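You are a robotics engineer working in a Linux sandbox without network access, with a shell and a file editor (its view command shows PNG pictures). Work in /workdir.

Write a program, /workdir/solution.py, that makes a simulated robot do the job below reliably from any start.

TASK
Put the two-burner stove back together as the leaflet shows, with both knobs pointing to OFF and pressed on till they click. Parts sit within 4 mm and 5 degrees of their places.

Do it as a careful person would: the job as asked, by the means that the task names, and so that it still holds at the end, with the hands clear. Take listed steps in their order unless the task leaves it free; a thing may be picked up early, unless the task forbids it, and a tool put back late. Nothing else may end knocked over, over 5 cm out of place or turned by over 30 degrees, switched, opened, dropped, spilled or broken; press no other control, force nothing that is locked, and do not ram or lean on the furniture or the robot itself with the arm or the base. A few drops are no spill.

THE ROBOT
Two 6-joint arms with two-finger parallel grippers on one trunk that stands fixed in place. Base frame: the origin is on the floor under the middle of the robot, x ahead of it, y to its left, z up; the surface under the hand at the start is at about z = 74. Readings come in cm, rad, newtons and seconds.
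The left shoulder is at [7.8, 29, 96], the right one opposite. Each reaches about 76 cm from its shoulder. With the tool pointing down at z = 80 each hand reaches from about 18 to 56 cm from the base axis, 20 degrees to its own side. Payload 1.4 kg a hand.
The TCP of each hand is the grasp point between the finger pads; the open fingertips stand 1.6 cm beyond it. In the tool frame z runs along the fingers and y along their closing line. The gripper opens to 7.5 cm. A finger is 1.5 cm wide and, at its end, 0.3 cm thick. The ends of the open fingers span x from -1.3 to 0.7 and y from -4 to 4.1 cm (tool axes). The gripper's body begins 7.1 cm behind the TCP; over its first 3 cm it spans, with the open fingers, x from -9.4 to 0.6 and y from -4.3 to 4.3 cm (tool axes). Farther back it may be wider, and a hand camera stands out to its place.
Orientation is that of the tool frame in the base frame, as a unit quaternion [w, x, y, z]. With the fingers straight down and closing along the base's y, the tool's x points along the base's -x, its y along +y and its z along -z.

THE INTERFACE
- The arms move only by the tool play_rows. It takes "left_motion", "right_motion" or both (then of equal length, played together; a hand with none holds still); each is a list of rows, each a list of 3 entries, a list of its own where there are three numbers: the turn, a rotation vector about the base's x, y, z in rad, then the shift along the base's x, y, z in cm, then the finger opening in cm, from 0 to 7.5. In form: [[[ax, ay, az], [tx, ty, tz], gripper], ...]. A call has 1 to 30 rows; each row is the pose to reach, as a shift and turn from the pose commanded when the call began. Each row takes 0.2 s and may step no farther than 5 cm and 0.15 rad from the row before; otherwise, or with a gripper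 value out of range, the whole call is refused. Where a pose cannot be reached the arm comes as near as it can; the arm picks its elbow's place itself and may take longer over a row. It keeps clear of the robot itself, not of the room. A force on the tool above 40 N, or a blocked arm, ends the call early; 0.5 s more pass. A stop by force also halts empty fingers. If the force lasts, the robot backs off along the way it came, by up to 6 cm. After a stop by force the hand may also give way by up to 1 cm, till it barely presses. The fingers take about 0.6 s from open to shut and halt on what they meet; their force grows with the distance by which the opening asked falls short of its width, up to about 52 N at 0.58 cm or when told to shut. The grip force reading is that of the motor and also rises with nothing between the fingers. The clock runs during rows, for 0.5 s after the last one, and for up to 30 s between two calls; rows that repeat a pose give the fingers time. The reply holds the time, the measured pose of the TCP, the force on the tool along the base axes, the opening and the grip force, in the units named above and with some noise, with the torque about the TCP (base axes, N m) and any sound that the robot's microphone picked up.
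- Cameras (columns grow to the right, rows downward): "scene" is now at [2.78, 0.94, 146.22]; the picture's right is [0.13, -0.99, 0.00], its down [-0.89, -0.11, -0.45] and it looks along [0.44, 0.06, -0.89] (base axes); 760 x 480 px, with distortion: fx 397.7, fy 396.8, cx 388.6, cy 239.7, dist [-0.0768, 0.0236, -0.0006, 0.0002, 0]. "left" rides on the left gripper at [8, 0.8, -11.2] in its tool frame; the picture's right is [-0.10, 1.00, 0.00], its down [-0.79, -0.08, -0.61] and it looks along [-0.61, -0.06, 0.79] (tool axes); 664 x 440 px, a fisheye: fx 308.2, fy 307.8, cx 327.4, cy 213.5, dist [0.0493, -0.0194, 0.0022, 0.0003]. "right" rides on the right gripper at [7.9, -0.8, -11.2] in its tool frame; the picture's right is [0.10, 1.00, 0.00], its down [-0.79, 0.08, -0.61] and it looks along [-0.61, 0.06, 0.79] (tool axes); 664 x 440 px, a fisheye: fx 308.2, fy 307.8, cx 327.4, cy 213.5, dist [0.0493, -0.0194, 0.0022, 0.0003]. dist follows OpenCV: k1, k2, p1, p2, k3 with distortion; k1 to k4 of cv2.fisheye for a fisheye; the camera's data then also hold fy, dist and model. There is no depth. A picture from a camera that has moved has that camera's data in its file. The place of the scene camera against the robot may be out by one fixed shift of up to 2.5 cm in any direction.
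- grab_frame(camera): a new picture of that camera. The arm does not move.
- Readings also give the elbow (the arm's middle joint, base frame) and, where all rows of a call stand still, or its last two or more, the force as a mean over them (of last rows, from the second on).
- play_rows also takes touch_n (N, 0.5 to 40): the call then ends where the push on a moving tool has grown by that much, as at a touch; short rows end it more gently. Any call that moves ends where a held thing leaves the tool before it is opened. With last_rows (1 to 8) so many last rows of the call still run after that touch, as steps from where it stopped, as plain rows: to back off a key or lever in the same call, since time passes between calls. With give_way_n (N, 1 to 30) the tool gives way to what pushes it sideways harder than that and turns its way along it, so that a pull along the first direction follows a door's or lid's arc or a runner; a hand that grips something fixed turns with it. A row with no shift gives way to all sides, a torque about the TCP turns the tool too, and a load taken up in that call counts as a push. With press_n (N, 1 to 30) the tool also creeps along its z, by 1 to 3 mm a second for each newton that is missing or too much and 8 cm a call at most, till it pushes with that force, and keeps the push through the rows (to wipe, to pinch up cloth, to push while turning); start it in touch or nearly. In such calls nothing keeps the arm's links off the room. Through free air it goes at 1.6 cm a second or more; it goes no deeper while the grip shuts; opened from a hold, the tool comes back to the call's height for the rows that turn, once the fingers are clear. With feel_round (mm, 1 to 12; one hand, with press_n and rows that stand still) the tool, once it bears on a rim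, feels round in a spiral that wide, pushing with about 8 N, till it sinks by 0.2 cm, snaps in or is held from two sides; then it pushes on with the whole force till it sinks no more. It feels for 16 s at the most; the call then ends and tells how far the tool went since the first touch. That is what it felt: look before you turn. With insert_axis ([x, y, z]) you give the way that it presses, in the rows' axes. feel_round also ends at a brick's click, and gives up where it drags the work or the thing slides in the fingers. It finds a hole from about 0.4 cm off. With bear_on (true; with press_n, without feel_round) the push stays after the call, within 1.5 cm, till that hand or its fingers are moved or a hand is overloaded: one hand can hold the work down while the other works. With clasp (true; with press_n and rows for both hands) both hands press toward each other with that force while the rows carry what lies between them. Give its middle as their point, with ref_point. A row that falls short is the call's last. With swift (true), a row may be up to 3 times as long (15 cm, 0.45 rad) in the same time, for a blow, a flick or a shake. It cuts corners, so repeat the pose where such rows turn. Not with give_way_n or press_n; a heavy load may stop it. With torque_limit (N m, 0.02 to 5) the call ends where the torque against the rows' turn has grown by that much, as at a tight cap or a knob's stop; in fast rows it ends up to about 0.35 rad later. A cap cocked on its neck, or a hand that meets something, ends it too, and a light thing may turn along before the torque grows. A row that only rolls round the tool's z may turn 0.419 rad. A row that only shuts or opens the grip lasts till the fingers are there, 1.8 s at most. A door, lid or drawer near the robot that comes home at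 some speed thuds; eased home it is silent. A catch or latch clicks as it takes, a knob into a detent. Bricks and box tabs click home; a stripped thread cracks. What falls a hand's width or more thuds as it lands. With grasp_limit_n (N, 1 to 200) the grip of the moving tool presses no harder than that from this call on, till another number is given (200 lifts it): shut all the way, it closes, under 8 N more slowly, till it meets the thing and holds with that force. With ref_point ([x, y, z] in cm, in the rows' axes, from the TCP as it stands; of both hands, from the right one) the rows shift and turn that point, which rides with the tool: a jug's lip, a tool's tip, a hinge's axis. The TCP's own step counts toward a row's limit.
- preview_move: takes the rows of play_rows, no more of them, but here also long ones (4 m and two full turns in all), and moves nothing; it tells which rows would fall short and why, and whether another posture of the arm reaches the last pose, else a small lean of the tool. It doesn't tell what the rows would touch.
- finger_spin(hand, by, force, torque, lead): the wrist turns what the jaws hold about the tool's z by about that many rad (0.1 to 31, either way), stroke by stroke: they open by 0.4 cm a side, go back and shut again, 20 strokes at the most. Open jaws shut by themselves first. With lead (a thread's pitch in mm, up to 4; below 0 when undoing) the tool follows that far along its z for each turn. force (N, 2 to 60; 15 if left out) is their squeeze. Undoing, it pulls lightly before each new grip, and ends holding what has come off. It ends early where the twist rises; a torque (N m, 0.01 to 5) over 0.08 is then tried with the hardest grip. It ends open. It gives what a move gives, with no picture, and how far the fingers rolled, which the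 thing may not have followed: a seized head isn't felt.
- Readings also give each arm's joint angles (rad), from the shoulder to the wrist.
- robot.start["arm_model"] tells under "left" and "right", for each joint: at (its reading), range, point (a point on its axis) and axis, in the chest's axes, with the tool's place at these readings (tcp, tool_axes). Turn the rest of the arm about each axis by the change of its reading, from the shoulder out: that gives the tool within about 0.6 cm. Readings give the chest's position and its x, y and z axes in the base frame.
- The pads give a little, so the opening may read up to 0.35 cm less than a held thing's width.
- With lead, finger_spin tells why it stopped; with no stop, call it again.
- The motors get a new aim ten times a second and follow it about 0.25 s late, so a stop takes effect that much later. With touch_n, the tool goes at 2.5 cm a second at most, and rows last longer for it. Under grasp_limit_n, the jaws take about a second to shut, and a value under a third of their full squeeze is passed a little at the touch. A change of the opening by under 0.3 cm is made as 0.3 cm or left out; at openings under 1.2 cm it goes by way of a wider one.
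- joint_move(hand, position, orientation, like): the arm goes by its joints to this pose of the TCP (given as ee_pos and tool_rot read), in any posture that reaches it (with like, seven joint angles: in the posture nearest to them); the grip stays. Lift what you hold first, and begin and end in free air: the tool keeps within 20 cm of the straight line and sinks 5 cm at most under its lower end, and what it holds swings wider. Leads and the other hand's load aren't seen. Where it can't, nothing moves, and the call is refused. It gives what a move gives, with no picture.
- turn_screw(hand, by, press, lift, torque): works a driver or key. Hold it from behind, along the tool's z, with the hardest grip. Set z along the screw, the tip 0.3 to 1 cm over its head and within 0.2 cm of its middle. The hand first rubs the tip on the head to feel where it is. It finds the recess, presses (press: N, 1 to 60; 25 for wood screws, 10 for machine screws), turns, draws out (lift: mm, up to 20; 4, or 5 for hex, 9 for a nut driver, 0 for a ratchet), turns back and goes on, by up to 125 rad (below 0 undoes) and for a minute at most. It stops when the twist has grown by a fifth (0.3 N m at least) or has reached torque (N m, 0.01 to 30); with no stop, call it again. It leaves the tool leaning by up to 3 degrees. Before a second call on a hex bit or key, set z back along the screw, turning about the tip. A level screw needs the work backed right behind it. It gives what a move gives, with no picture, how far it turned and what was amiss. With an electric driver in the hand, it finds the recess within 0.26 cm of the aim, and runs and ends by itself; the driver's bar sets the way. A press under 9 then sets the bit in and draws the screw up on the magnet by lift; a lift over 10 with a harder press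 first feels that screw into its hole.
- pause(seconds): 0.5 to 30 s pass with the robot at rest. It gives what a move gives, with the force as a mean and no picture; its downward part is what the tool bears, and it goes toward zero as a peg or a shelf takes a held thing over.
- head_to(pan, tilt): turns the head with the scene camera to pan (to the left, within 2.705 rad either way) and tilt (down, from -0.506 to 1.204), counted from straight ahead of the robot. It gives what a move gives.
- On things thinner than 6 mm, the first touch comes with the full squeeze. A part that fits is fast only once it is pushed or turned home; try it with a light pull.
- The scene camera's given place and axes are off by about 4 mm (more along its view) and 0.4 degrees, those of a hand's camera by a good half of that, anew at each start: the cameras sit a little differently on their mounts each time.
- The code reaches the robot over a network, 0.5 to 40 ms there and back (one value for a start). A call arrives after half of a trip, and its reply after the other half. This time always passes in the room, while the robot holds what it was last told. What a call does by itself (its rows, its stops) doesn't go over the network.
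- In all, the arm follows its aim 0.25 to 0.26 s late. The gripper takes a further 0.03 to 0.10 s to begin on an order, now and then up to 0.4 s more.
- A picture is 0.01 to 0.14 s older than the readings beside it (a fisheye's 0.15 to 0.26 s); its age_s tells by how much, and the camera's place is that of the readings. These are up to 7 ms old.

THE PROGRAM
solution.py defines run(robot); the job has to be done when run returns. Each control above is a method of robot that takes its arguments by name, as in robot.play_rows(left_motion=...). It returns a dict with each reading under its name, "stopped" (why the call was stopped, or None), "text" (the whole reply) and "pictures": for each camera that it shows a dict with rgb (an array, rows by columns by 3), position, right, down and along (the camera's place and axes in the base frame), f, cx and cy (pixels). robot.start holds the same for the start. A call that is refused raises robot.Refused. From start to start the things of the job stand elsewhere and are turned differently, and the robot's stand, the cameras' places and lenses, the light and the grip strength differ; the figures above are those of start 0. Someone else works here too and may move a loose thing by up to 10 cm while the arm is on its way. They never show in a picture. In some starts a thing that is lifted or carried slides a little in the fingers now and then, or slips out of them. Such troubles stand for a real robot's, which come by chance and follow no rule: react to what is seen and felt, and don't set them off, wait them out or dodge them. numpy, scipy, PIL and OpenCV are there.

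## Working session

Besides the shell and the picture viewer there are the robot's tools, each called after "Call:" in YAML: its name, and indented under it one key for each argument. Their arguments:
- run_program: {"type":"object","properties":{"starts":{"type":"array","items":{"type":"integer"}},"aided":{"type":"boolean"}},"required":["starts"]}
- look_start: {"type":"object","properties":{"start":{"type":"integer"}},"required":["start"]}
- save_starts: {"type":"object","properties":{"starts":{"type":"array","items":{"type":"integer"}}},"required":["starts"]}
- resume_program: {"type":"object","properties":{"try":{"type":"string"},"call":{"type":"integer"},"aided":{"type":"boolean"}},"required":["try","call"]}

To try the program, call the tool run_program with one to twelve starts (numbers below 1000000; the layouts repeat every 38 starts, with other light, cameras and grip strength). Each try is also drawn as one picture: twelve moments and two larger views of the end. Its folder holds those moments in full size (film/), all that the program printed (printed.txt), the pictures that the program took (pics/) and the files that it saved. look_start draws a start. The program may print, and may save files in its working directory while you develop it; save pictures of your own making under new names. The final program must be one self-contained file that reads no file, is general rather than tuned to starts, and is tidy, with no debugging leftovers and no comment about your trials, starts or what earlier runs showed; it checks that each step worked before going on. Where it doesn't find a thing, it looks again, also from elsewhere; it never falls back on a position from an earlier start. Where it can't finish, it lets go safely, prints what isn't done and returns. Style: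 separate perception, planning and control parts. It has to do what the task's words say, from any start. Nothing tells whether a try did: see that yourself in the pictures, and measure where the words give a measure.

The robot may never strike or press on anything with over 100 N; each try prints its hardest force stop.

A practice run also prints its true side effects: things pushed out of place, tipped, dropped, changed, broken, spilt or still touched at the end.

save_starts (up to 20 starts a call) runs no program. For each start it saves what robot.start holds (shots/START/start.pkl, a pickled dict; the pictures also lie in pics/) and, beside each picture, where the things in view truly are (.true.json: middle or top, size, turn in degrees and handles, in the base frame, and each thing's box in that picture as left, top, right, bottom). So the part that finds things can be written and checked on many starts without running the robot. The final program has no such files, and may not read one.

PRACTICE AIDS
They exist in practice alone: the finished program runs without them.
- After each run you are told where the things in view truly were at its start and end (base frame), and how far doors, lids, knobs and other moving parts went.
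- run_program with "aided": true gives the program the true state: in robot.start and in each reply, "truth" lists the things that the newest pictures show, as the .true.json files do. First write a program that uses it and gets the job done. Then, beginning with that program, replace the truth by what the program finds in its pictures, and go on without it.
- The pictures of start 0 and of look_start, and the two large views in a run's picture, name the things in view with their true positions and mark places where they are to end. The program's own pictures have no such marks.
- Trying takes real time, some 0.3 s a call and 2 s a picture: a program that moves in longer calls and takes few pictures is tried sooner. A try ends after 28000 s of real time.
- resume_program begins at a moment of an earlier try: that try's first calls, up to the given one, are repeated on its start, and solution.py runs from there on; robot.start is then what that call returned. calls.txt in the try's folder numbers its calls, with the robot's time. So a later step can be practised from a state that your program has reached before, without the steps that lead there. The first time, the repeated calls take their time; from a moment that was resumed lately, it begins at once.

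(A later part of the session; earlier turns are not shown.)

View /tmp/a.png

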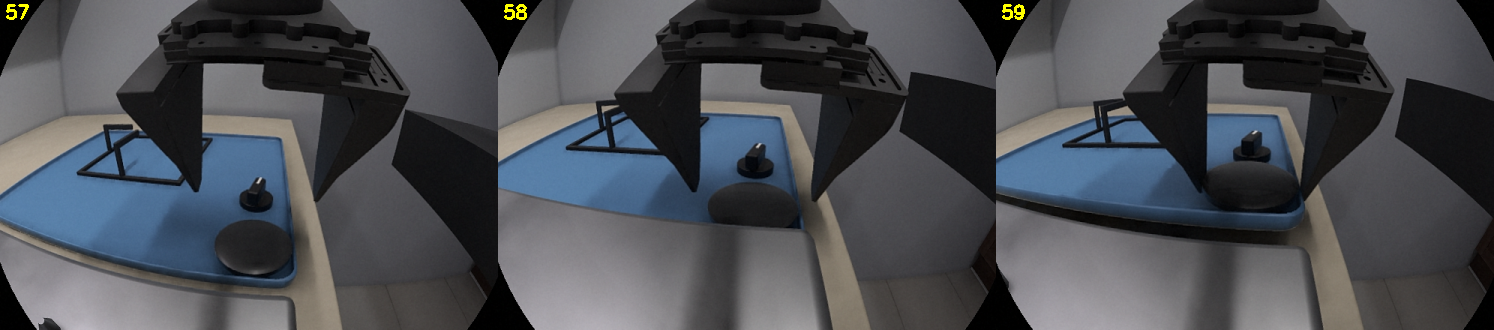

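```bash
cd /workdir/dev && wc -l src/* && cat src/0_head.py src/1_shapes.py
```

```text
   77 src/0_head.py
  299 src/1_shapes.py
  458 src/2_perception.py
  125 src/3_arm.py
  254 src/4_plan.py
  133 src/5_control.py
  354 src/6_task.py
 1700 total
"""Reassemble the two-burner stove in the order of its leaflet.

Lengths are in cm and angles in rad. A pose is a 4 x 4 matrix. A part's frame lies in the
middle of its foot; the stove's lies in the middle of its top plate, with x toward OFF.
"""
from contextlib import suppress
from dataclasses import dataclass, field
from functools import cache, partial
from itertools import compress, product

import cv2
import numpy as np
from numpy.linalg import inv, norm
from scipy.optimize import linear_sum_assignment
from scipy.spatial.transform import Rotation

DEG = np.pi / 180
AHEAD, ACROSS, UP = np.eye(3)
SIDE = {"left": 1, "right": -1}


def turn(vector):
    return Rotation.from_rotvec(vector).as_matrix()


def turn_of(matrix):
    return Rotation.from_matrix(matrix[:3, :3]).as_rotvec()


def pose(position=(0, 0, 0), rotation=np.eye(3)):
    result = np.eye(4)
    result[:3, :3], result[:3, 3] = rotation, position
    return result


def upright(position, yaw=0.0):
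    return pose(position, turn(UP * yaw))


def carried(frame, points):
    return np.asarray(points, float) @ frame[:3, :3].T + frame[:3, 3]


def yaw_of(frame):
    return np.arctan2(frame[1, 0] - frame[0, 1], frame[0, 0] + frame[1, 1])


def lean_of(frame):
    return np.arccos(np.clip(frame[2, 2], -1, 1))


def levelled(frame):
    return upright(frame[:3, 3], yaw_of(frame))


def wrapped(angle, period=2 * np.pi):
    return (angle + period / 2) % period - period / 2


def gap(start, end):
    """Turn and shift that lead from one pose to another, in the base's axes."""
    return np.r_[turn_of(end[:3, :3] @ start[:3, :3].T), end[:3, 3] - start[:3, 3]]


def apart(one, other):
    """The level distance between two poses."""
    return norm((one - other)[:2, 3])


def nudged(frame, step):
    return pose(frame[:3, 3] + step[3:], turn(step[:3]) @ frame[:3, :3])


def raised(frame, height):
    return pose(UP * height) @ frame


# ======================================================================================
# The things: their edges as a camera sees them, and their bulk
# ======================================================================================
# An outline has one row for each edge point: place, tangent, outward direction,
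# polarity (1 if the outside is brighter, -1 if darker, 0 if either) and weight.
# A colour is red, green and blue as multiples of a drip pan's.

ALLOY, BRASS, ENAMEL, BLACK = (1.3, 1.3, 1.3), (1.5, 1.25, 0.6), (0.6, 0.65, 0.65), (0.4, 0.42, 0.42)


def circle(height, radius, eye=None, half=0, centre=(0, 0), polarity=0, weight=1.0, step=0.3):
    """A level circle; half = 1 keeps the part that faces the eye, -1 the part behind."""
    angle = np.linspace(0, 2 * np.pi, max(10, int(2 * np.pi * radius / step)), endpoint=False)
    out = np.c_[np.cos(angle), np.sin(angle), 0 * angle]
    points = np.r_[centre, height] + radius * out
    rows = np.c_[points, np.cross(UP, out), out, np.tile((polarity, weight), (len(out), 1))]
    return rows[((eye - points) * out).sum(1) * half > 0] if half else rows


def segment(start, end, out, polarity=0, weight=1.0, step=0.6):
    start, along = np.asarray(start, float), np.subtract(end, start)
    count = max(2, int(norm(along) / step))
    points = start + np.outer((np.arange(count) + 0.5) / count, along)
    return np.c_[points, np.tile(np.r_[along / norm(along), out, polarity, weight], (count, 1))]


def post_outline(centre, radius, height, eye):
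    """The foot and both flanks of a small dark post."""
    toward = eye[:2] - centre
    rows = [circle(0, radius, eye, 1, centre, polarity=1)]
    for sign in (1, -1):
        angle = np.arctan2(toward[1], toward[0]) + sign * np.arccos(min(radius / norm(toward), 1))
        out = np.array([np.cos(angle), np.sin(angle), 0])
        foot = np.r_[centre, 0.05] + radius * out
        rows.append(segment(foot, foot + UP * height, out, 1, step=height / 3.1))
    return np.vstack(rows)


@dataclass
class Box:
    low: np.ndarray
    high: np.ndarray

    def __post_init__(self):
        self.low, self.high = np.sort([self.low, self.high], axis=0).astype(float)

    def hides(self, points, eye, margin):
        ray = eye - points + 1e-9
        a, b = (self.low - margin - points) / ray, (self.high + margin - points) / ray
        enter, leave = np.minimum(a, b).max(1), np.maximum(a, b).min(1)
        return (enter < leave) & (leave > 0) & (enter < 1)

    def distance(self, points):
        return np.maximum(self.low - points, points - self.high).max(-1)

    def outline(self, eye, polarity, step=0.6):
        rows, corners = [], np.array([self.low, self.high])
        for a, i, j in product(range(3), (0, 1), (0, 1)):
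            b, c = (a + 1) % 3, (a + 2) % 3
            start, out = self.low.copy(), np.zeros(3)
            start[b], start[c], out[b], out[c] = corners[i, b], corners[j, c], 2 * i - 1, 2 * j - 1
            facing = (eye - start) * out > 0
            if facing[b] != facing[c]:
                end = np.where(np.arange(3) == a, self.high, start)
                rows.append(segment(start, end, out, polarity, step=step))
        return np.vstack(rows)


@dataclass
class Disc:
    radius: float
    bottom: float
    top: float
    centre: tuple = (0, 0)
    hollow: float = -np.inf     # radius of a round opening

    def hides(self, points, eye, margin):
        ray, start = eye - points + 1e-9, points[:, :2] - self.centre
        a, b = ((z - points[:, 2]) / ray[:, 2] for z in (self.bottom, self.top))
        enter, leave = np.maximum(np.minimum(a, b), 0), np.minimum(np.maximum(a, b), 1)
        nearest = np.clip(-(start * ray[:, :2]).sum(1) / (ray[:, :2] ** 2).sum(1), enter, leave)
        least, *ends = (norm(start + share[:, None] * ray[:, :2], axis=1) for share in (nearest, enter, leave))
        return (enter < leave) & (least < self.radius + margin) & (np.maximum(*ends) > self.hollow - margin)

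    def distance(self, points):
        radius = norm(points[..., :2] - self.centre, axis=-1)
        beside = np.maximum(radius - self.radius, self.hollow - radius)
        return np.maximum(beside, np.maximum(self.bottom - points[..., 2], points[..., 2] - self.top))


def seen_through(rows, eye, height, radius):
    """Those rows that the eye sees through a level round opening."""
    share = (height - rows[:, 2]) / (eye[2] - rows[:, 2])
    return rows[norm(rows[:, :2] + share[:, None] * (eye[:2] - rows[:, :2]), axis=1) < radius - 0.12]


class Stove:
    HALF = np.array([13.45, 23.4])
    HEIGHT = 6.2
    PIN_OFFSET = 7.38
    BORE = {"left": 1.39, "right": 1.10}
    BURNER = {side: np.array([3.23, 12.0 * sign]) for side, sign in SIDE.items()}
    STEM = {side: np.array([-10.26, 5.0 * sign]) for side, sign in SIDE.items()}
    radius = 24

    def __init__(self):
        self.pins = [burner + self.PIN_OFFSET * np.array(corner)
                     for burner in self.BURNER.values() for corner in product((1, -1), repeat=2)]
        self.solids = ([Box(np.r_[-self.HALF, -self.HEIGHT], np.r_[self.HALF, -0.25])]
                       + [Disc(1.9, 0, 1.2, centre) for centre in self.BURNER.values()]
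                       + [Disc(0.4, 0, 0.9, centre) for centre in self.pins]
                       + [Disc(0.3, 0, 1.4, centre) for centre in self.STEM.values()])

    def outline(self, eye):
        x, y = self.HALF
        rows = [post_outline(pin, 0.385, 0.55, eye) for pin in self.pins]
        for side, sign in SIDE.items():
            burner, stem = self.BURNER[side], self.STEM[side]
            rows += [segment((sign * x, -y, -0.2), (sign * x, y, -0.2), sign * AHEAD, weight=0.3),
                     segment((-x, sign * y, -0.2), (x, sign * y, -0.2), sign * ACROSS, weight=0.3),
                     circle(1.1, self.BORE[side], centre=burner, polarity=1),
                     circle(1.1, 1.87, eye, -1, burner),
                     circle(0, 1.91, eye, 1, burner, polarity=1),
                     post_outline(stem, 0.3, 1.1, eye),
                     circle(0, 0.35, centre=stem + (0, 2.737), polarity=1),
                     circle(0, 0.17, centre=stem + (-1.847, 2.275), polarity=1, weight=0.5)]
        return np.vstack(rows)


class Tray:
    HALF, FLOOR, HEIGHT, WALL = np.array([19.5, 16.0]), 0.4, 1.2, 0.5
    radius = 20

    def __init__(self):
        (x, y), top = self.HALF, self.HEIGHT
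        self.whole = Box((-x, -y, 0), (x, y, top))
        self.solids = [wall for sign in (1, -1) for wall in (Box((sign * x, -y, 0), (sign * (x - self.WALL), y, top)),
                                                             Box((-x, sign * y, 0), (x, sign * (y - self.WALL), top)))]

    def outline(self, eye):
        return self.whole.outline(eye, 0)


class Leaflet:
    """A board that leans away from the stove; its frame lies in the middle of its foot."""
    HALF, TOP, STAND = 21.0, np.array([16.7, 0, 24.0]), 2.6
    radius = np.inf

    def __init__(self):
        self.solids = [self]

    def distance(self, points):
        normal = np.cross(self.TOP, ACROSS) / norm(self.TOP)
        return np.maximum(np.abs(points[..., 1]) - self.HALF, points @ normal)

    def outline(self, eye):
        ends = [self.HALF * ACROSS, -self.HALF * ACROSS]
        return np.vstack([segment(*ends, -AHEAD)] + [segment(end, end + 0.7 * self.TOP, end / self.HALF) for end in ends])


class Trunk:
    """The beam that carries the robot's arms, and their feet, in the base frame."""
    radius = np.inf
    solids = [Box((-20, -42.5, 70), (16.8, 42.5, 89.4))] + [Disc(6, 89, 101, (6, 30 * sign)) for sign in SIDE.values()]


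class Wall:
    """The wall at the table's right end, as seen from the stove's middle."""
    radius = np.inf
    solids = [Box((-100, -120, -100), (100, -79, 100))]


class Pan:
    period = 0
    radius, height = 7.2, 1.2
    solids = [Disc(radius, 0.1, height, hollow=5.74), Disc(5.74, 0, 0.1, hollow=2.05)]

    def outline(self, eye):
        floor = np.vstack([circle(0.1, 5.74, step=0.5), circle(0.1, 2.05)])
        return np.vstack([circle(1.2, self.radius, step=0.5), circle(1.19, 6.55, step=0.5),
                          seen_through(floor, eye, 1.2, 6.55)])


@dataclass(eq=False)
class Socket:
    """A burner cup or flame ring: a band with a spigot below it and a recess on top."""
    colour: tuple
    radius: float
    height: float
    band_bottom: float
    recess_radius: float
    recess_floor: float
    period = 0

    def __post_init__(self):
        self.solids = [Disc(self.radius, self.band_bottom, self.height)]

    def outline(self, eye):
        rim = self.height - 0.05
        floor = np.vstack([circle(self.recess_floor, self.recess_radius - 0.15, eye, -1, weight=0.4),
                           circle(self.recess_floor, 0.71, step=0.12)])
        return np.vstack([circle(rim, self.radius, eye, -1, step=0.15),
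                          circle(rim, self.radius, eye, 1, weight=0.5),
                          circle(self.band_bottom, self.radius, eye, 1, weight=0.2),
                          circle(rim - 0.03, self.recess_radius, weight=0.5),
                          seen_through(floor, eye, rim, self.recess_radius)])


@dataclass(eq=False)
class Cap:
    radius: float
    colour, period = ENAMEL, 0
    height, band_bottom = 1.2, 0.45

    def __post_init__(self):
        self.solids = [Disc(self.radius, self.band_bottom, 1.05)]

    def outline(self, eye):
        return np.vstack([circle(1.0, self.radius, eye, -1, step=0.2),
                          circle(self.band_bottom, self.radius, eye, 1, weight=0.6, step=0.2),
                          circle(0.85, self.radius - 0.05, eye, 1, weight=0.3, step=0.2)])


class Support:
    """A square frame with four uprights whose prongs point to its middle."""
    period = np.pi / 2
    radius, height = 8.5, 5.15
    solids = [Box(*(np.array(box) @ turn(UP * quarter * np.pi / 2).T))
              for box, quarter in product([[(7.9, -8.5, 0), (8.5, 8.5, 0.51)],
                                           [(7.73, -0.227, 0.51), (8.48, 0.227, 5.15)],
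                                           [(2.63, -0.227, 4.32), (8.48, 0.227, 5.15)]], range(4))]

    def outline(self, eye):
        rows = []
        for box in self.solids:
            edge = box.outline(eye, 1)
            hidden = [other.hides(edge[:, :3], eye, 0.08) for other in self.solids if other is not box]
            rows.append(edge[~np.any(hidden, axis=0)])
        return np.vstack(rows)


class Knob:
    """A disc with a fin along x, whose white pointer lies on the +x half."""
    colour, period = BLACK, 2 * np.pi
    radius, height = 1.8, 2.3
    fin = Box((-1.6, -0.53, 0.72), (1.6, 0.53, 2.3))
    solids = [Disc(radius, 0, 0.72), fin]

    def outline(self, eye):
        disc = np.vstack([circle(0.72, self.radius, eye, -1, polarity=1, step=0.2),
                          circle(0, self.radius, eye, 1, polarity=1, weight=0.5, step=0.2)])
        fin = self.fin.outline(eye, 0, 0.25)
        fin = fin[fin[:, 2] > 0.8]
        against_disc = self.solids[0].hides(2 * fin[:, :3] - eye, eye, 0)
        fin[:, 10] = np.where(against_disc, 0.3, 1)
        pointer = [segment((0.21, y, 2.3), (1.4, y, 2.3), np.sign(y) * ACROSS, -1, step=0.15)
                   for y in (0.126, -0.126)]
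        return np.vstack([disc[~self.fin.hides(disc[:, :3], eye, 0.08)], fin, *pointer,
                          segment((0.21, -0.06, 2.3), (0.21, 0.06, 2.3), -AHEAD, -1)])


@dataclass(eq=False)
class Fingers:
    """The two fingers in the tool's frame; the hand's camera faces their side at x = NEAR."""
    opening: float
    TIP, NEAR, FAR = 1.65, 0.63, -0.65
    FLARE = 0.72                                            # widening toward -x for each cm from the tip
    THICKNESS = ((TIP, 0.3), (-1.04, 0.77), (-3.8, 1.92))   # (z, thickness)
    solids = ()

    def outline(self, eye):
        rows = []
        for sign in (1, -1):
            inner, out = sign * (self.opening / 2 + 0.03), sign * ACROSS
            tip, bend, root = [(self.NEAR, inner + sign * thickness, z) for z, thickness in self.THICKNESS]
            near, far = (self.NEAR, inner, self.TIP), (self.FAR, inner, self.TIP)
            rows += [segment(root, bend, out, 1, 0.5, 0.25), segment(bend, tip, out, 1, 1, 0.22),
                     segment(tip, near, UP, 1, 2), segment(near, far, -out, 1, 0.5, 0.3),
                     segment(far, far - 3.6 * np.array([self.FLARE, 0, 1]), -out, 1, 0.5, 0.37)]
        return np.vstack(rows)

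    def hulls(self):
        """Convex pieces that cover what the hand's own camera sees of the gripper."""
        x, half = self.NEAR, self.opening / 2
        pieces = [[(x, y, z) for y, z in product((4.4, -4.4), (-7, -14))],
                  [(x, half + y, z) for y, z in product((2.4, -3.55), (-6, -8))]]
        blade = [(x, 0, self.TIP), (x, 0.3, self.TIP), (x, 0.77, -1), (x, 0, -6), (-6.5, 0, -6), (self.FAR, 0, self.TIP)]
        root = [(x, 0.77, -1), (x, 2.45, -5), (x, 2.45, -7), (x, 0, -7), (x, 0, -1)]
        pieces += [(np.array(piece) + half * ACROSS) * (1, sign, 1) for piece in (blade, root) for sign in (1, -1)]
        return [np.array(piece) for piece in pieces]


STOVE, TRAY, LEAFLET, TRUNK, WALL = Stove(), Tray(), Leaflet(), Trunk(), Wall()
PAN, SUPPORT, KNOB = Pan(), Support(), Knob()
CUP = {"left": Socket(ALLOY, 2.9, 2.1, 0.95, 2.38, 1.38), "right": Socket(ALLOY, 2.3, 2.1, 0.95, 1.74, 1.38)}
RING = {"left": Socket(BRASS, 3.0, 1.7, 0.6, 2.09, 0.97), "right": Socket(BRASS, 2.4, 1.7, 0.6, 1.46, 0.97)}
CAP = {"left": Cap(3.1), "right": Cap(2.5)}
```

```bash
cd /workdir/dev && cat src/2_perception.py
```

```text
# ======================================================================================
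# Perception
# ======================================================================================

GAMMA = 2.2
LEAST_SCORE = {PAN: 0.45, SUPPORT: 0.6, KNOB: 0.5, CAP["left"]: 0.5, CAP["right"]: 0.5}


def sample(image, pixels):
    u, v = pixels[..., 0].astype(np.float32), pixels[..., 1].astype(np.float32)
    return cv2.remap(image, u, v, cv2.INTER_LINEAR, borderMode=cv2.BORDER_REPLICATE)


class View:
    """One picture with its lens and the camera's pose."""

    def __init__(self, picture):
        rgb = picture["rgb"].astype(np.float32)
        self.image = cv2.GaussianBlur(rgb, (0, 0), 0.7)
        self.light = cv2.GaussianBlur(255 * (rgb / 255) ** GAMMA, (0, 0), 0.6)
        self.focal = np.array([picture["f"], picture.get("fy", picture["f"])])
        self.centre = np.array([picture["cx"], picture["cy"]])
        self.distortion = np.array(picture.get("dist", np.zeros(5)), float)
        self.fisheye = picture.get("model") == "fisheye"
        axes = np.array([picture["right"], picture["down"], picture["along"]], float).T
        self.camera = pose(picture["position"], Rotation.from_matrix(axes).as_matrix())
        self.usable = np.zeros(rgb.shape[:2], np.uint8)
        self.usable[3:-3, 3:-3] = 1
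        if self.fisheye:
            v, u = np.indices(self.usable.shape)
            self.usable[np.hypot(u - self.centre[0], v - self.centre[1]) > 1.07 * self.focal[0]] = 0

    @property
    def eye(self):
        return self.camera[:3, 3]

    def project(self, points):
        x, y, z = np.moveaxis((points - self.eye) @ self.camera[:3, :3], -1, 0)
        k = self.distortion
        if self.fisheye:
            radius = np.hypot(x, y) + 1e-9
            angle = np.arctan2(radius, z)
            scale = angle * np.polyval(np.r_[k[3::-1], 1], np.minimum(angle ** 2, 2.5)) / radius
            return np.stack([x * scale, y * scale], -1) * self.focal + self.centre
        x, y = x / np.maximum(z, 1e-3), y / np.maximum(z, 1e-3)
        square = np.minimum(x * x + y * y, 2.5)
        scale = np.polyval([k[4], k[1], k[0], 1], square) + 2 * (k[2] * y + k[3] * x)
        return np.stack([x * scale + k[3] * square, y * scale + k[2] * square], -1) * self.focal + self.centre

    def shows(self, pixels):
        u, v = np.moveaxis(np.clip(np.round(pixels), 0, np.array(self.usable.shape[::-1]) - 1).astype(int), -1, 0)
        return self.usable[v, u] > 0

    def leave_out(self, corners, margin=4):
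        """Ignore the part of the picture that a convex body covers."""
        rim = np.vstack([corners + (np.roll(corners, 1, 0) - corners) * share for share in (0, 0.33, 0.66)])
        hull = cv2.convexHull(self.project(rim).round().astype(np.int32))
        cv2.fillConvexPoly(self.usable, hull, 0)
        cv2.polylines(self.usable, [hull], True, 0, 2 * margin + 1)


@dataclass
class Sighting:
    pose: np.ndarray
    score: float = 0.0          # share of the visible outline that lies on edges in the picture
    seen: float = 0.0           # share of the outline that is visible
    covariance: np.ndarray = None

    def merit(self):
        return self.score * min(1, 2 * self.seen)


def visible_outline(view, frame, bodies, blockers):
    """The visible outline of bodies, given as (shape, pose in frame), and its share of the whole."""
    placed = [(shape, frame @ local) for shape, local in bodies]
    pieces, total = [], 0.0
    for index, (shape, place) in enumerate(placed):
        rows = shape.outline(carried(inv(place), view.eye))
        points = carried(place, rows[:, :3])
        keep = view.shows(view.project(points))
        for other, other_place in placed[:index] + placed[index + 1:] + list(blockers):
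            local, eye = carried(inv(other_place), points), carried(inv(other_place), view.eye)
            for solid in other.solids[:1] if other is STOVE else other.solids:
                keep &= ~solid.hides(local, eye, 0.1)
        local = bodies[index][1]
        total += rows[:, 10].sum()
        pieces.append(np.c_[carried(local, rows[:, :3]), rows[:, 3:6] @ local[:3, :3].T,
                            rows[:, 6:9] @ local[:3, :3].T, rows[:, 9:]][keep])
    rows = np.vstack(pieces)
    return rows, rows[:, 10].sum() / total


def edges_near(view, rows, frame, reach):
    """Along each row's normal in the picture: where edges lie (px) and how clear they are."""
    pixels = view.project(carried(frame, rows[:, :3]))
    tangent = view.project(carried(frame, rows[:, :3] + 0.02 * rows[:, 3:6])) - pixels
    tangent /= norm(tangent, axis=1, keepdims=True) + 1e-9
    outward = view.project(carried(frame, rows[:, :3] + 0.02 * rows[:, 6:9])) - pixels
    normal = tangent[:, ::-1] * (1, -1)
    normal *= np.where((outward * normal).sum(1) < 0, -1, 1)[:, None]
    steps = np.arange(-reach - 3, reach + 4.0)
    across = pixels[:, None] + steps[:, None] * normal[:, None]
    profile = np.mean([sample(view.light, across + s * tangent[:, None]) for s in (-1, 0, 1)], axis=0)
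    slope = (profile[:, 2:] - profile[:, :-2]) / 2
    size = np.sqrt((slope ** 2).mean(2))
    before, here, after = size[:, :-2], size[:, 1:-1], size[:, 2:]
    peak = (here >= before) & (here > after) & (slope[:, 1:-1].sum(2) * rows[:, 9, None] >= 0)
    offset = steps[2:-2] + np.where(peak, 0.5 * (before - after) / np.minimum(before - 2 * here + after, -1e-6), 0)
    grey = (profile[:, 2:-2].mean(2) / 255 + 1e-4) ** (1 / GAMMA)
    contrast = here / (GAMMA * grey ** (GAMMA - 1)) / (7.6 * grey + 1.5)
    return pixels, normal, offset, np.where(peak & (contrast > 0.5), contrast ** 2 / (1 + contrast ** 2), 0)


def fit(view, bodies, guess, doubt, blockers=(), pivot=None, reaches=(8, 5, 3, 2, 2), start=None):
    """Move rigidly joined bodies from a guessed pose till their outline lies on the picture's edges.

    doubt is the guess's covariance: three turns about the pivot, then three shifts.
    """
    pivot = guess[:3, 3] if pivot is None else pivot
    prior, frame = inv(doubt), guess if start is None else start
    step = np.r_[turn_of(frame @ inv(guess)), carried(frame @ inv(guess), pivot) - pivot]
    for reach in reaches:
        rows, seen = visible_outline(view, frame, bodies, blockers)
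        if len(rows) < 10:
            return Sighting(guess)
        origin, normal, offset, clarity = edges_near(view, rows, frame, reach)
        for width in reach * np.array([0.6, 0.45, 0.35]):
            points = carried(frame, rows[:, :3])
            pixels = view.project(points)
            by_shift = np.stack([((view.project(points + 0.01 * axis) - pixels) * normal).sum(1) / 0.01
                                 for axis in np.eye(3)], 1)
            jacobian = np.c_[np.cross(points - pivot - step[3:], by_shift), by_shift]
            misses = offset - ((pixels - origin) * normal).sum(1)[:, None]
            matches = clarity * np.exp(-0.5 * (misses / width) ** 2)
            best = np.arange(len(rows)), matches.argmax(1)
            weight = matches[best] * rows[:, 10]
            weighted = jacobian.T * weight / (2 * width) ** 2
            information = weighted @ jacobian + prior
            step = step + np.linalg.solve(information, weighted @ misses[best] - prior @ step)
            frame = pose(pivot + step[3:], turn(step[:3])) @ pose(-pivot) @ guess
    return Sighting(frame, weight.sum() / rows[:, 10].sum(), seen, inv(information))


def fit_from_around(view, bodies, guess, doubt, blockers=(), pivot=None, enough=0.7, sizes=(1,)):
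    """Like fit, but also from starts to each side of the guess, unless one is good enough."""
    pivot = guess[:3, 3] if pivot is None else pivot
    best, steps = Sighting(guess), np.linalg.cholesky(doubt).T
    for step in np.vstack([np.zeros(6)] + [sign * size * steps for size in sizes for sign in (1, -1)]):
        start = pose(pivot + step[3:], turn(step[:3])) @ pose(-pivot) @ guess
        sighting = fit(view, bodies, start, doubt, blockers, pivot, (12, 8, 5, 3, 2, 2))
        best = max(best, sighting, key=lambda option: option.score)
        if best.score > enough:
            break
    return fit(view, bodies, guess, doubt, blockers, pivot, (2, 2), best.pose) if best.score else best


def spread(lean, yaw, shift, rise):
    """A covariance from how far a pose may be out, in degrees and cm."""
    return np.diag([lean * DEG, lean * DEG, yaw * DEG, shift, shift, rise]) ** 2


def alone(shape):
    return [(shape, np.eye(4))]


class TopView:
    """The picture laid onto level planes over a patch of the table, for a search by templates."""

    def __init__(self, view, centre, half, cell):
        self.view, self.cell, self.planes = view, cell, {}
        self.layer = 0.2 if view.fisheye else 0.7       # a low camera needs the planes closer together
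        self.grid = np.stack(np.meshgrid(*(c + np.arange(-h, h, cell) for c, h in zip(centre, half)),
                                         indexing="ij"), -1)

    def edges(self, height):
        """Edge direction, as cosine and sine of the doubled angle, weighted by clarity."""
        if height not in self.planes:
            pixels = self.view.project(np.dstack([self.grid, np.full(self.grid.shape[:2], height)]))
            top = sample(self.view.image, pixels)
            dx, dy = cv2.Sobel(top, -1, 0, 1) / 8, cv2.Sobel(top, -1, 1, 0) / 8
            usable = cv2.erode(self.view.shows(pixels).astype(np.uint8), np.ones((3, 3), np.uint8))
            scale = usable / ((dx * dx + dy * dy).mean(2) + (0.03 * top.mean(2) + 1.5) ** 2)
            self.planes[height] = (dx * dx - dy * dy).mean(2) * scale, (2 * dx * dy).mean(2) * scale
        return self.planes[height]

    def match(self, rows, floor, yaw):
        """How well the level edges among the rows match with their origin at each cell."""
        rows = rows[np.abs(rows[:, 5]) < 0.5]
        rotation, layers = turn(UP * yaw), np.round((floor + rows[:, 2]) / self.layer)
        cells = np.round((rows[:, :3] @ rotation.T)[:, :2] / self.cell).astype(int)
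        tangent = rows[:, 3:6] @ rotation.T
        angle, size, score = 2 * np.arctan2(tangent[:, 0], -tangent[:, 1]), np.abs(cells).max(0), 0
        for layer in np.unique(layers):
            share = rows[:, 10] * (layers == layer) / rows[:, 10].sum()
            for plane, wave in zip(self.edges(self.layer * layer), (np.cos, np.sin)):
                kernel = np.zeros(2 * size + 1, np.float32)
                np.add.at(kernel, tuple((cells + size).T), wave(angle) * share)
                score = score + cv2.filter2D(plane, -1, kernel, borderType=cv2.BORDER_CONSTANT)
        return score

    def candidates(self, shape, floor, yaws, count):
        """The upright poses of a shape that match best, as (match, pose)."""
        rows = shape.outline(UP * 100)
        scores = np.array([self.match(rows, floor, yaw) for yaw in yaws])
        best, found, clear = scores.max(0), [], int(1.5 / self.cell)
        for _ in range(count):
            i, j = np.unravel_index(best.argmax(), best.shape)
            found.append((best[i, j], upright(np.r_[self.grid[i, j], floor], yaws[scores[:, i, j].argmax()])))
            cv2.circle(best, (int(j), int(i)), clear, -1, -1)
        return found


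def surface_colour(view, shape, frame):
    """The middling colour of a round part's top, or None if too little of it shows."""
    height, share = {PAN: (0.1, 0.6), KNOB: (0.72, 0.6)}.get(shape, (shape.height - 0.1, 0.88))
    pixels = view.project(carried(frame, circle(height, shape.radius * share)[:, :3]))
    pixels = pixels[view.shows(pixels)]
    return np.median(sample(view.image, pixels[None])[0], axis=0) + 1 if len(pixels) > 5 else None


def colour_mismatch(view, shape, frame, grey=None):
    """How unlike its kind a small part's colour is; grey is that of a drip pan in the same picture."""
    if shape in (PAN, SUPPORT):
        return 0.0
    colour = surface_colour(view, shape, frame)
    if colour is None:
        return 1.0
    if grey is None:
        return float(((colour[0] - colour[2]) / colour.sum() > 0.14) != (shape.colour is BRASS))
    miss = np.log(colour / grey / shape.colour)
    return norm(miss - miss.mean()) * (0.4 if shape.colour is BRASS else 1) + max(abs(miss.mean()) - 0.25, 0)


def trial_yaws(shape):
    return np.arange(0, shape.period, (4 if shape is SUPPORT else 15) * DEG) if shape.period else np.zeros(1)


def find_stove_from_hand(view, expected):
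    """The stove in a hand camera's picture while that camera's pose may be out by several degrees."""
    given, found = view.camera, []
    for lean in product((-3 * DEG, 0, 3 * DEG), repeat=2):
        view.camera = nudged(given, np.r_[lean, 0, 0, 0, 0])
        top = TopView(view, expected[:2, 3], STOVE.HALF + 9, 0.3)
        yaws = yaw_of(expected) + np.arange(-6, 7, 1.5) * DEG
        found += [(match, given @ inv(view.camera) @ guess) for match, guess in top.candidates(STOVE, expected[2, 3], yaws, 1)]
    view.camera = given
    found.sort(key=lambda candidate: -candidate[0])
    return max((fit(view, alone(STOVE), guess, spread(3, 2, 1, 2), reaches=(14, 10, 7, 5, 3, 2, 2))
                for _, guess in found[:5]), key=lambda sighting: sighting.score)


def find_stove_from_above(view):
    """The stove in the scene camera's picture."""
    top = TopView(view, (45, 0), (40, 50), 0.35)
    found = [candidate for height in (78, 80, 82)
             for candidate in top.candidates(STOVE, height, np.arange(-16, 17, 2) * DEG, 2)]
    found.sort(key=lambda candidate: -candidate[0])
    return max((fit(view, alone(STOVE), guess, spread(0.4, 2, 1, 2)) for _, guess in found[:3]),
               key=lambda sighting: sighting.score)


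def find_leaflet(view, stove):
    stand = raised(stove, LEAFLET.STAND - STOVE.HEIGHT)
    guesses = [stand @ upright((x, y, 0), yaw * DEG) for x, y, yaw in product(range(15, 28, 2), (-3, 3), (-6, 0, 6))]
    return max((fit(view, alone(LEAFLET), guess, spread(0.1, 3, 2, 0.1), [(STOVE, stove)], reaches=(12, 6, 3, 2))
                for guess in guesses), key=lambda sighting: sighting.score).pose


def find_trays(view, stove):
    """The poses of the trays that show to either side of the stove."""
    for sign in SIDE.values():
        top = TopView(view, stove[:2, 3] + (3, 43 * sign), (34, 30), 0.35)
        guesses = top.candidates(TRAY, stove[2, 3] - STOVE.HEIGHT, np.arange(-16, 17, 2) * DEG, 2)
        tray = max((fit(view, alone(TRAY), guess, spread(0.2, 3, 1, 0.1), [(STOVE, stove)]) for _, guess in guesses),
                   key=Sighting.merit)
        if tray.score > 0.5:
            yield levelled(tray.pose)


@dataclass(eq=False)
class Part:
    name: str
    shape: object
    side: str                   # of the burner or stem that it belongs to
    seat: np.ndarray            # its place in the stove's frame
    plunge: float               # how far it sinks into or round what takes it
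    base: "Part" = None         # the part that it rests on
    pose: np.ndarray = None     # where it was last seen; None if unknown or in a hand
    home: bool = False          # it was felt or heard to go all the way down at its seat
    seated: bool = False        # and was seen to stay there


def parts_in_order():
    """The twelve parts, step by step as the leaflet shows them."""
    stacks = []
    for side, size in (("left", "large"), ("right", "small")):
        def on_burner(height):
            return pose(np.r_[STOVE.BURNER[side], height])
        cup = Part(f"{size} burner cup", CUP[side], side, on_burner(0.23), 0.95)
        ring = Part(f"{size} flame ring", RING[side], side, on_burner(1.67), 0.6, cup)
        stacks.append([Part(f"{side} drip pan", PAN, side, on_burner(0), 1.2), cup, ring,
                       Part(f"{size} burner cap", CAP[side], side, on_burner(2.85), 0.45, ring),
                       Part(f"{side} pan support", SUPPORT, side, on_burner(0), 1.2),
                       Part(f"{side} knob", KNOB, side, pose(np.r_[STOVE.STEM[side], 0.18]), 1.2)])
    return [part for step in zip(*stacks) for part in step]


@dataclass
class World:
    """What is known of the table, in the frame of the scene camera's first picture, levelled."""
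    stove: np.ndarray
    fixtures: list = field(default_factory=list)        # (shape, pose) of trays and leaflet
    parts: list = field(default_factory=parts_in_order)

    def floor_at(self, point):
        """The height of the stove's top, a tray's floor or the table under a point."""
        def covers(shape, frame):
            return (np.abs(carried(inv(frame), np.r_[point[:2], 0])[:2]) < shape.HALF).all()
        if covers(STOVE, self.stove):
            return self.stove[2, 3]
        on_tray = any(covers(shape, frame) for shape, frame in self.fixtures if shape is TRAY)
        return self.stove[2, 3] - STOVE.HEIGHT + TRAY.FLOOR * on_tray

    def on_burner(self, frame):
        return any(apart(self.stove @ pose(np.r_[burner, 0]), frame) < 2.5 for burner in STOVE.BURNER.values())

    def things(self, without=None):
        return [(STOVE, self.stove)] + [(part.shape, part.pose) for part in self.parts
                                        if part.pose is not None and part is not without]

    def assembly(self, without=None):
        """The stove and what sits on it, in the stove's frame."""
        return alone(STOVE) + [(part.shape, inv(self.stove) @ part.pose) for part in self.parts
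                               if part.seated and part is not without]

    def move_stove(self, frame):
        for part in self.parts:
            if part.seated:
                part.pose = frame @ inv(self.stove) @ part.pose
        self.stove = frame

    def place_for(self, part):
        """Where a part is to go, in the stove's frame: midway between its seat and what it rests on."""
        place = part.seat.copy()
        if part.base is not None:
            place[:2, 3] += 0.6 * (inv(self.stove) @ part.base.pose - part.base.seat)[:2, 3]
        return place

    def is_free_for(self, part, frame):
        """Whether a sighting could be this part, rather than a print on the leaflet or another thing."""
        point = frame[:3, 3]
        for shape, place in self.fixtures:
            x, y, _ = carried(inv(place), point)
            if shape is LEAFLET and x > 0 and abs(y) < LEAFLET.HALF + 0.2 * x:
                return False
        return all(apart(other.pose, frame) > (1.0 if other.seated else 3.0)
                   for other in self.parts if other.pose is not None and other is not part)


def spots_in(view, top, world, parts, last):
    """The places where any of the parts may show in a scene picture, each as {shape: (worth, pose)}."""
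    floors = (world.stove[2, 3] - STOVE.HEIGHT + TRAY.FLOOR, world.stove[2, 3])
    greys = [surface_colour(view, PAN, frame) for shape, frame in world.things() if shape is PAN]
    greys, spots = [grey for grey in greys if grey is not None], []
    for shape in dict.fromkeys(part.shape for part in parts):
        known = [last[part] for part in parts if part.shape is shape and part in last]
        guesses = [guess for floor in floors for _, guess in top.candidates(shape, floor, trial_yaws(shape), 12)
                   if abs(world.floor_at(guess[:3, 3]) - floor) < 1 and not world.on_burner(guess)]
        for guess in known + [guess for guess in guesses if world.is_free_for(parts[0], guess)]:
            sighting = fit(view, alone(shape), guess, spread(2, 8, 0.4, 0.2), reaches=(3, 2, 2))
            worth = (sighting.score - LEAST_SCORE.get(shape, 0.3)
                     + 0.08 * any(apart(frame, sighting.pose) < 1.5 for frame in known)
                     - 0.5 * colour_mismatch(view, shape, sighting.pose, np.mean(greys, axis=0) if greys else None))
            if worth > 0:
                spot = next((spot for spot in spots for _, frame in spot.values()
                             if apart(frame, sighting.pose) < max(shape.radius, 3)), None)
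                if spot is None:
                    spots.append(spot := {})
                if worth > spot.get(shape, (0,))[0]:
                    spot[shape] = worth, sighting.pose
    return spots


def survey(view, world, wanted):
    """Look for the wanted parts in a scene picture. One that doesn't show elsewhere keeps its last pose."""
    top = TopView(view, world.stove[:2, 3] + (6, 0), (44, 78), 0.2)
    last = {part: part.pose for part in wanted if part.pose is not None}
    for part in wanted:
        part.pose = None
    for group in ([PAN], [SUPPORT], [*RING.values(), *CAP.values(), *CUP.values(), KNOB]):
        parts = [part for part in wanted if part.shape in group]
        spots = spots_in(view, top, world, parts, last)
        worths = np.zeros((len(parts), len(spots)))
        for (i, part), (j, spot) in product(enumerate(parts), enumerate(spots)):
            if part.shape in spot:
                worth, frame = spot[part.shape]
                worths[i, j] = 1 + worth - 1e-4 * apart(last.get(part, world.stove @ part.seat), frame)
        for i, j in zip(*linear_sum_assignment(worths, maximize=True)):
            if worths[i, j] > 0:
                frame = spots[j][parts[i].shape][1]
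                note("survey", parts[i].name, frame[:2, 3], worths[i, j] - 1, np.sort(worths[i])[::-1][:4] - 1)
                parts[i].pose = upright(np.r_[frame[:2, 3], world.floor_at(frame[:3, 3])], yaw_of(frame))
    for part, frame in last.items():
        if part.pose is None or apart(part.pose, frame) < 1.5:
            part.pose = frame


def as_it_lies(frame):
    """A part's pose, levelled unless it clearly leans."""
    return frame if lean_of(frame) > 4.5 * DEG else levelled(frame)


def find_part(view, world, part, around, half=13):
    """A part within half of a point in a hand camera's picture; None if it doesn't show."""
    shape, blockers, doubt = part.shape, world.things(without=part), spread(4, 8, 0.6, 0.5)
    top, table = TopView(view, around[:2], np.full(2, half + shape.radius), 0.15), world.stove[2, 3] - STOVE.HEIGHT
    for floors in (around[2] + np.array([0, 0.7, -0.6]), table + np.array([0.3, 1.5, 6.2, 7.2, 8.2])):
        guesses = [guess for floor in floors for _, guess in top.candidates(shape, floor, trial_yaws(shape), 3)]
        sightings = [fit(view, alone(shape), guess, doubt, blockers) for guess in guesses]
        for sighting in sorted(sightings, key=Sighting.merit, reverse=True)[:4]:
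            sighting = fit_from_around(view, alone(shape), sighting.pose, doubt, blockers, enough=0.55)
            point = sighting.pose[:3, 3]
            note("  candidate", part.name, point, sighting.score, sighting.seen, lean_of(sighting.pose) / DEG)
            if (convincing(view, shape, sighting) and -1.2 < point[2] - world.floor_at(point) < 4.5
                    and (norm(point - around) < 1.2 or world.is_free_for(part, sighting.pose))):
                return as_it_lies(sighting.pose)
    return None


def convincing(view, shape, sighting):
    return (sighting.score > LEAST_SCORE.get(shape, 0.45) and sighting.seen > 0.3
            and colour_mismatch(view, shape, sighting.pose) < 0.5)


def follow_part(view, shape, expected, doubt, blockers=(), pivot=None):
    """A part close to where it is expected; None if it isn't there."""
    sighting = fit_from_around(view, alone(shape), expected, doubt, blockers, pivot, sizes=(1, 2))
    note("  follow", type(shape).__name__, gap(expected, sighting.pose) * KK, sighting.score, sighting.seen)
    return sighting.pose if convincing(view, shape, sighting) else None


def see_seated(view, world, part):
    """A part's pose if a hand camera's picture agrees with its being in its seat, else None."""
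    seat = world.stove @ part.seat
    seen = follow_part(view, part.shape, seat, spread(3, 3, 0.3, 0.05), world.things(without=part))
    if seen is None:
        return None
    miss = gap(seat, seen)
    note("  seat", part.name, miss * KK)
    askew = part.shape.period and abs(miss[2]) > 4 * DEG
    return seen if norm(miss[3:5]) < 0.38 and norm(miss[:2]) < 4.5 * DEG and not askew else None


def shows_in_place(view, world, part):
    """Whether a scene picture shows a part where it is known to be."""
    sighting = fit(view, alone(part.shape), part.pose, spread(2, 3, 0.3, 0.05), world.things(without=part), reaches=(3, 2, 2))
    note("  final", part.name, sighting.score, sighting.seen, gap(part.pose, sighting.pose) * KK)
    return sighting.score > 0.3 and apart(sighting.pose, part.pose) < 0.6
```

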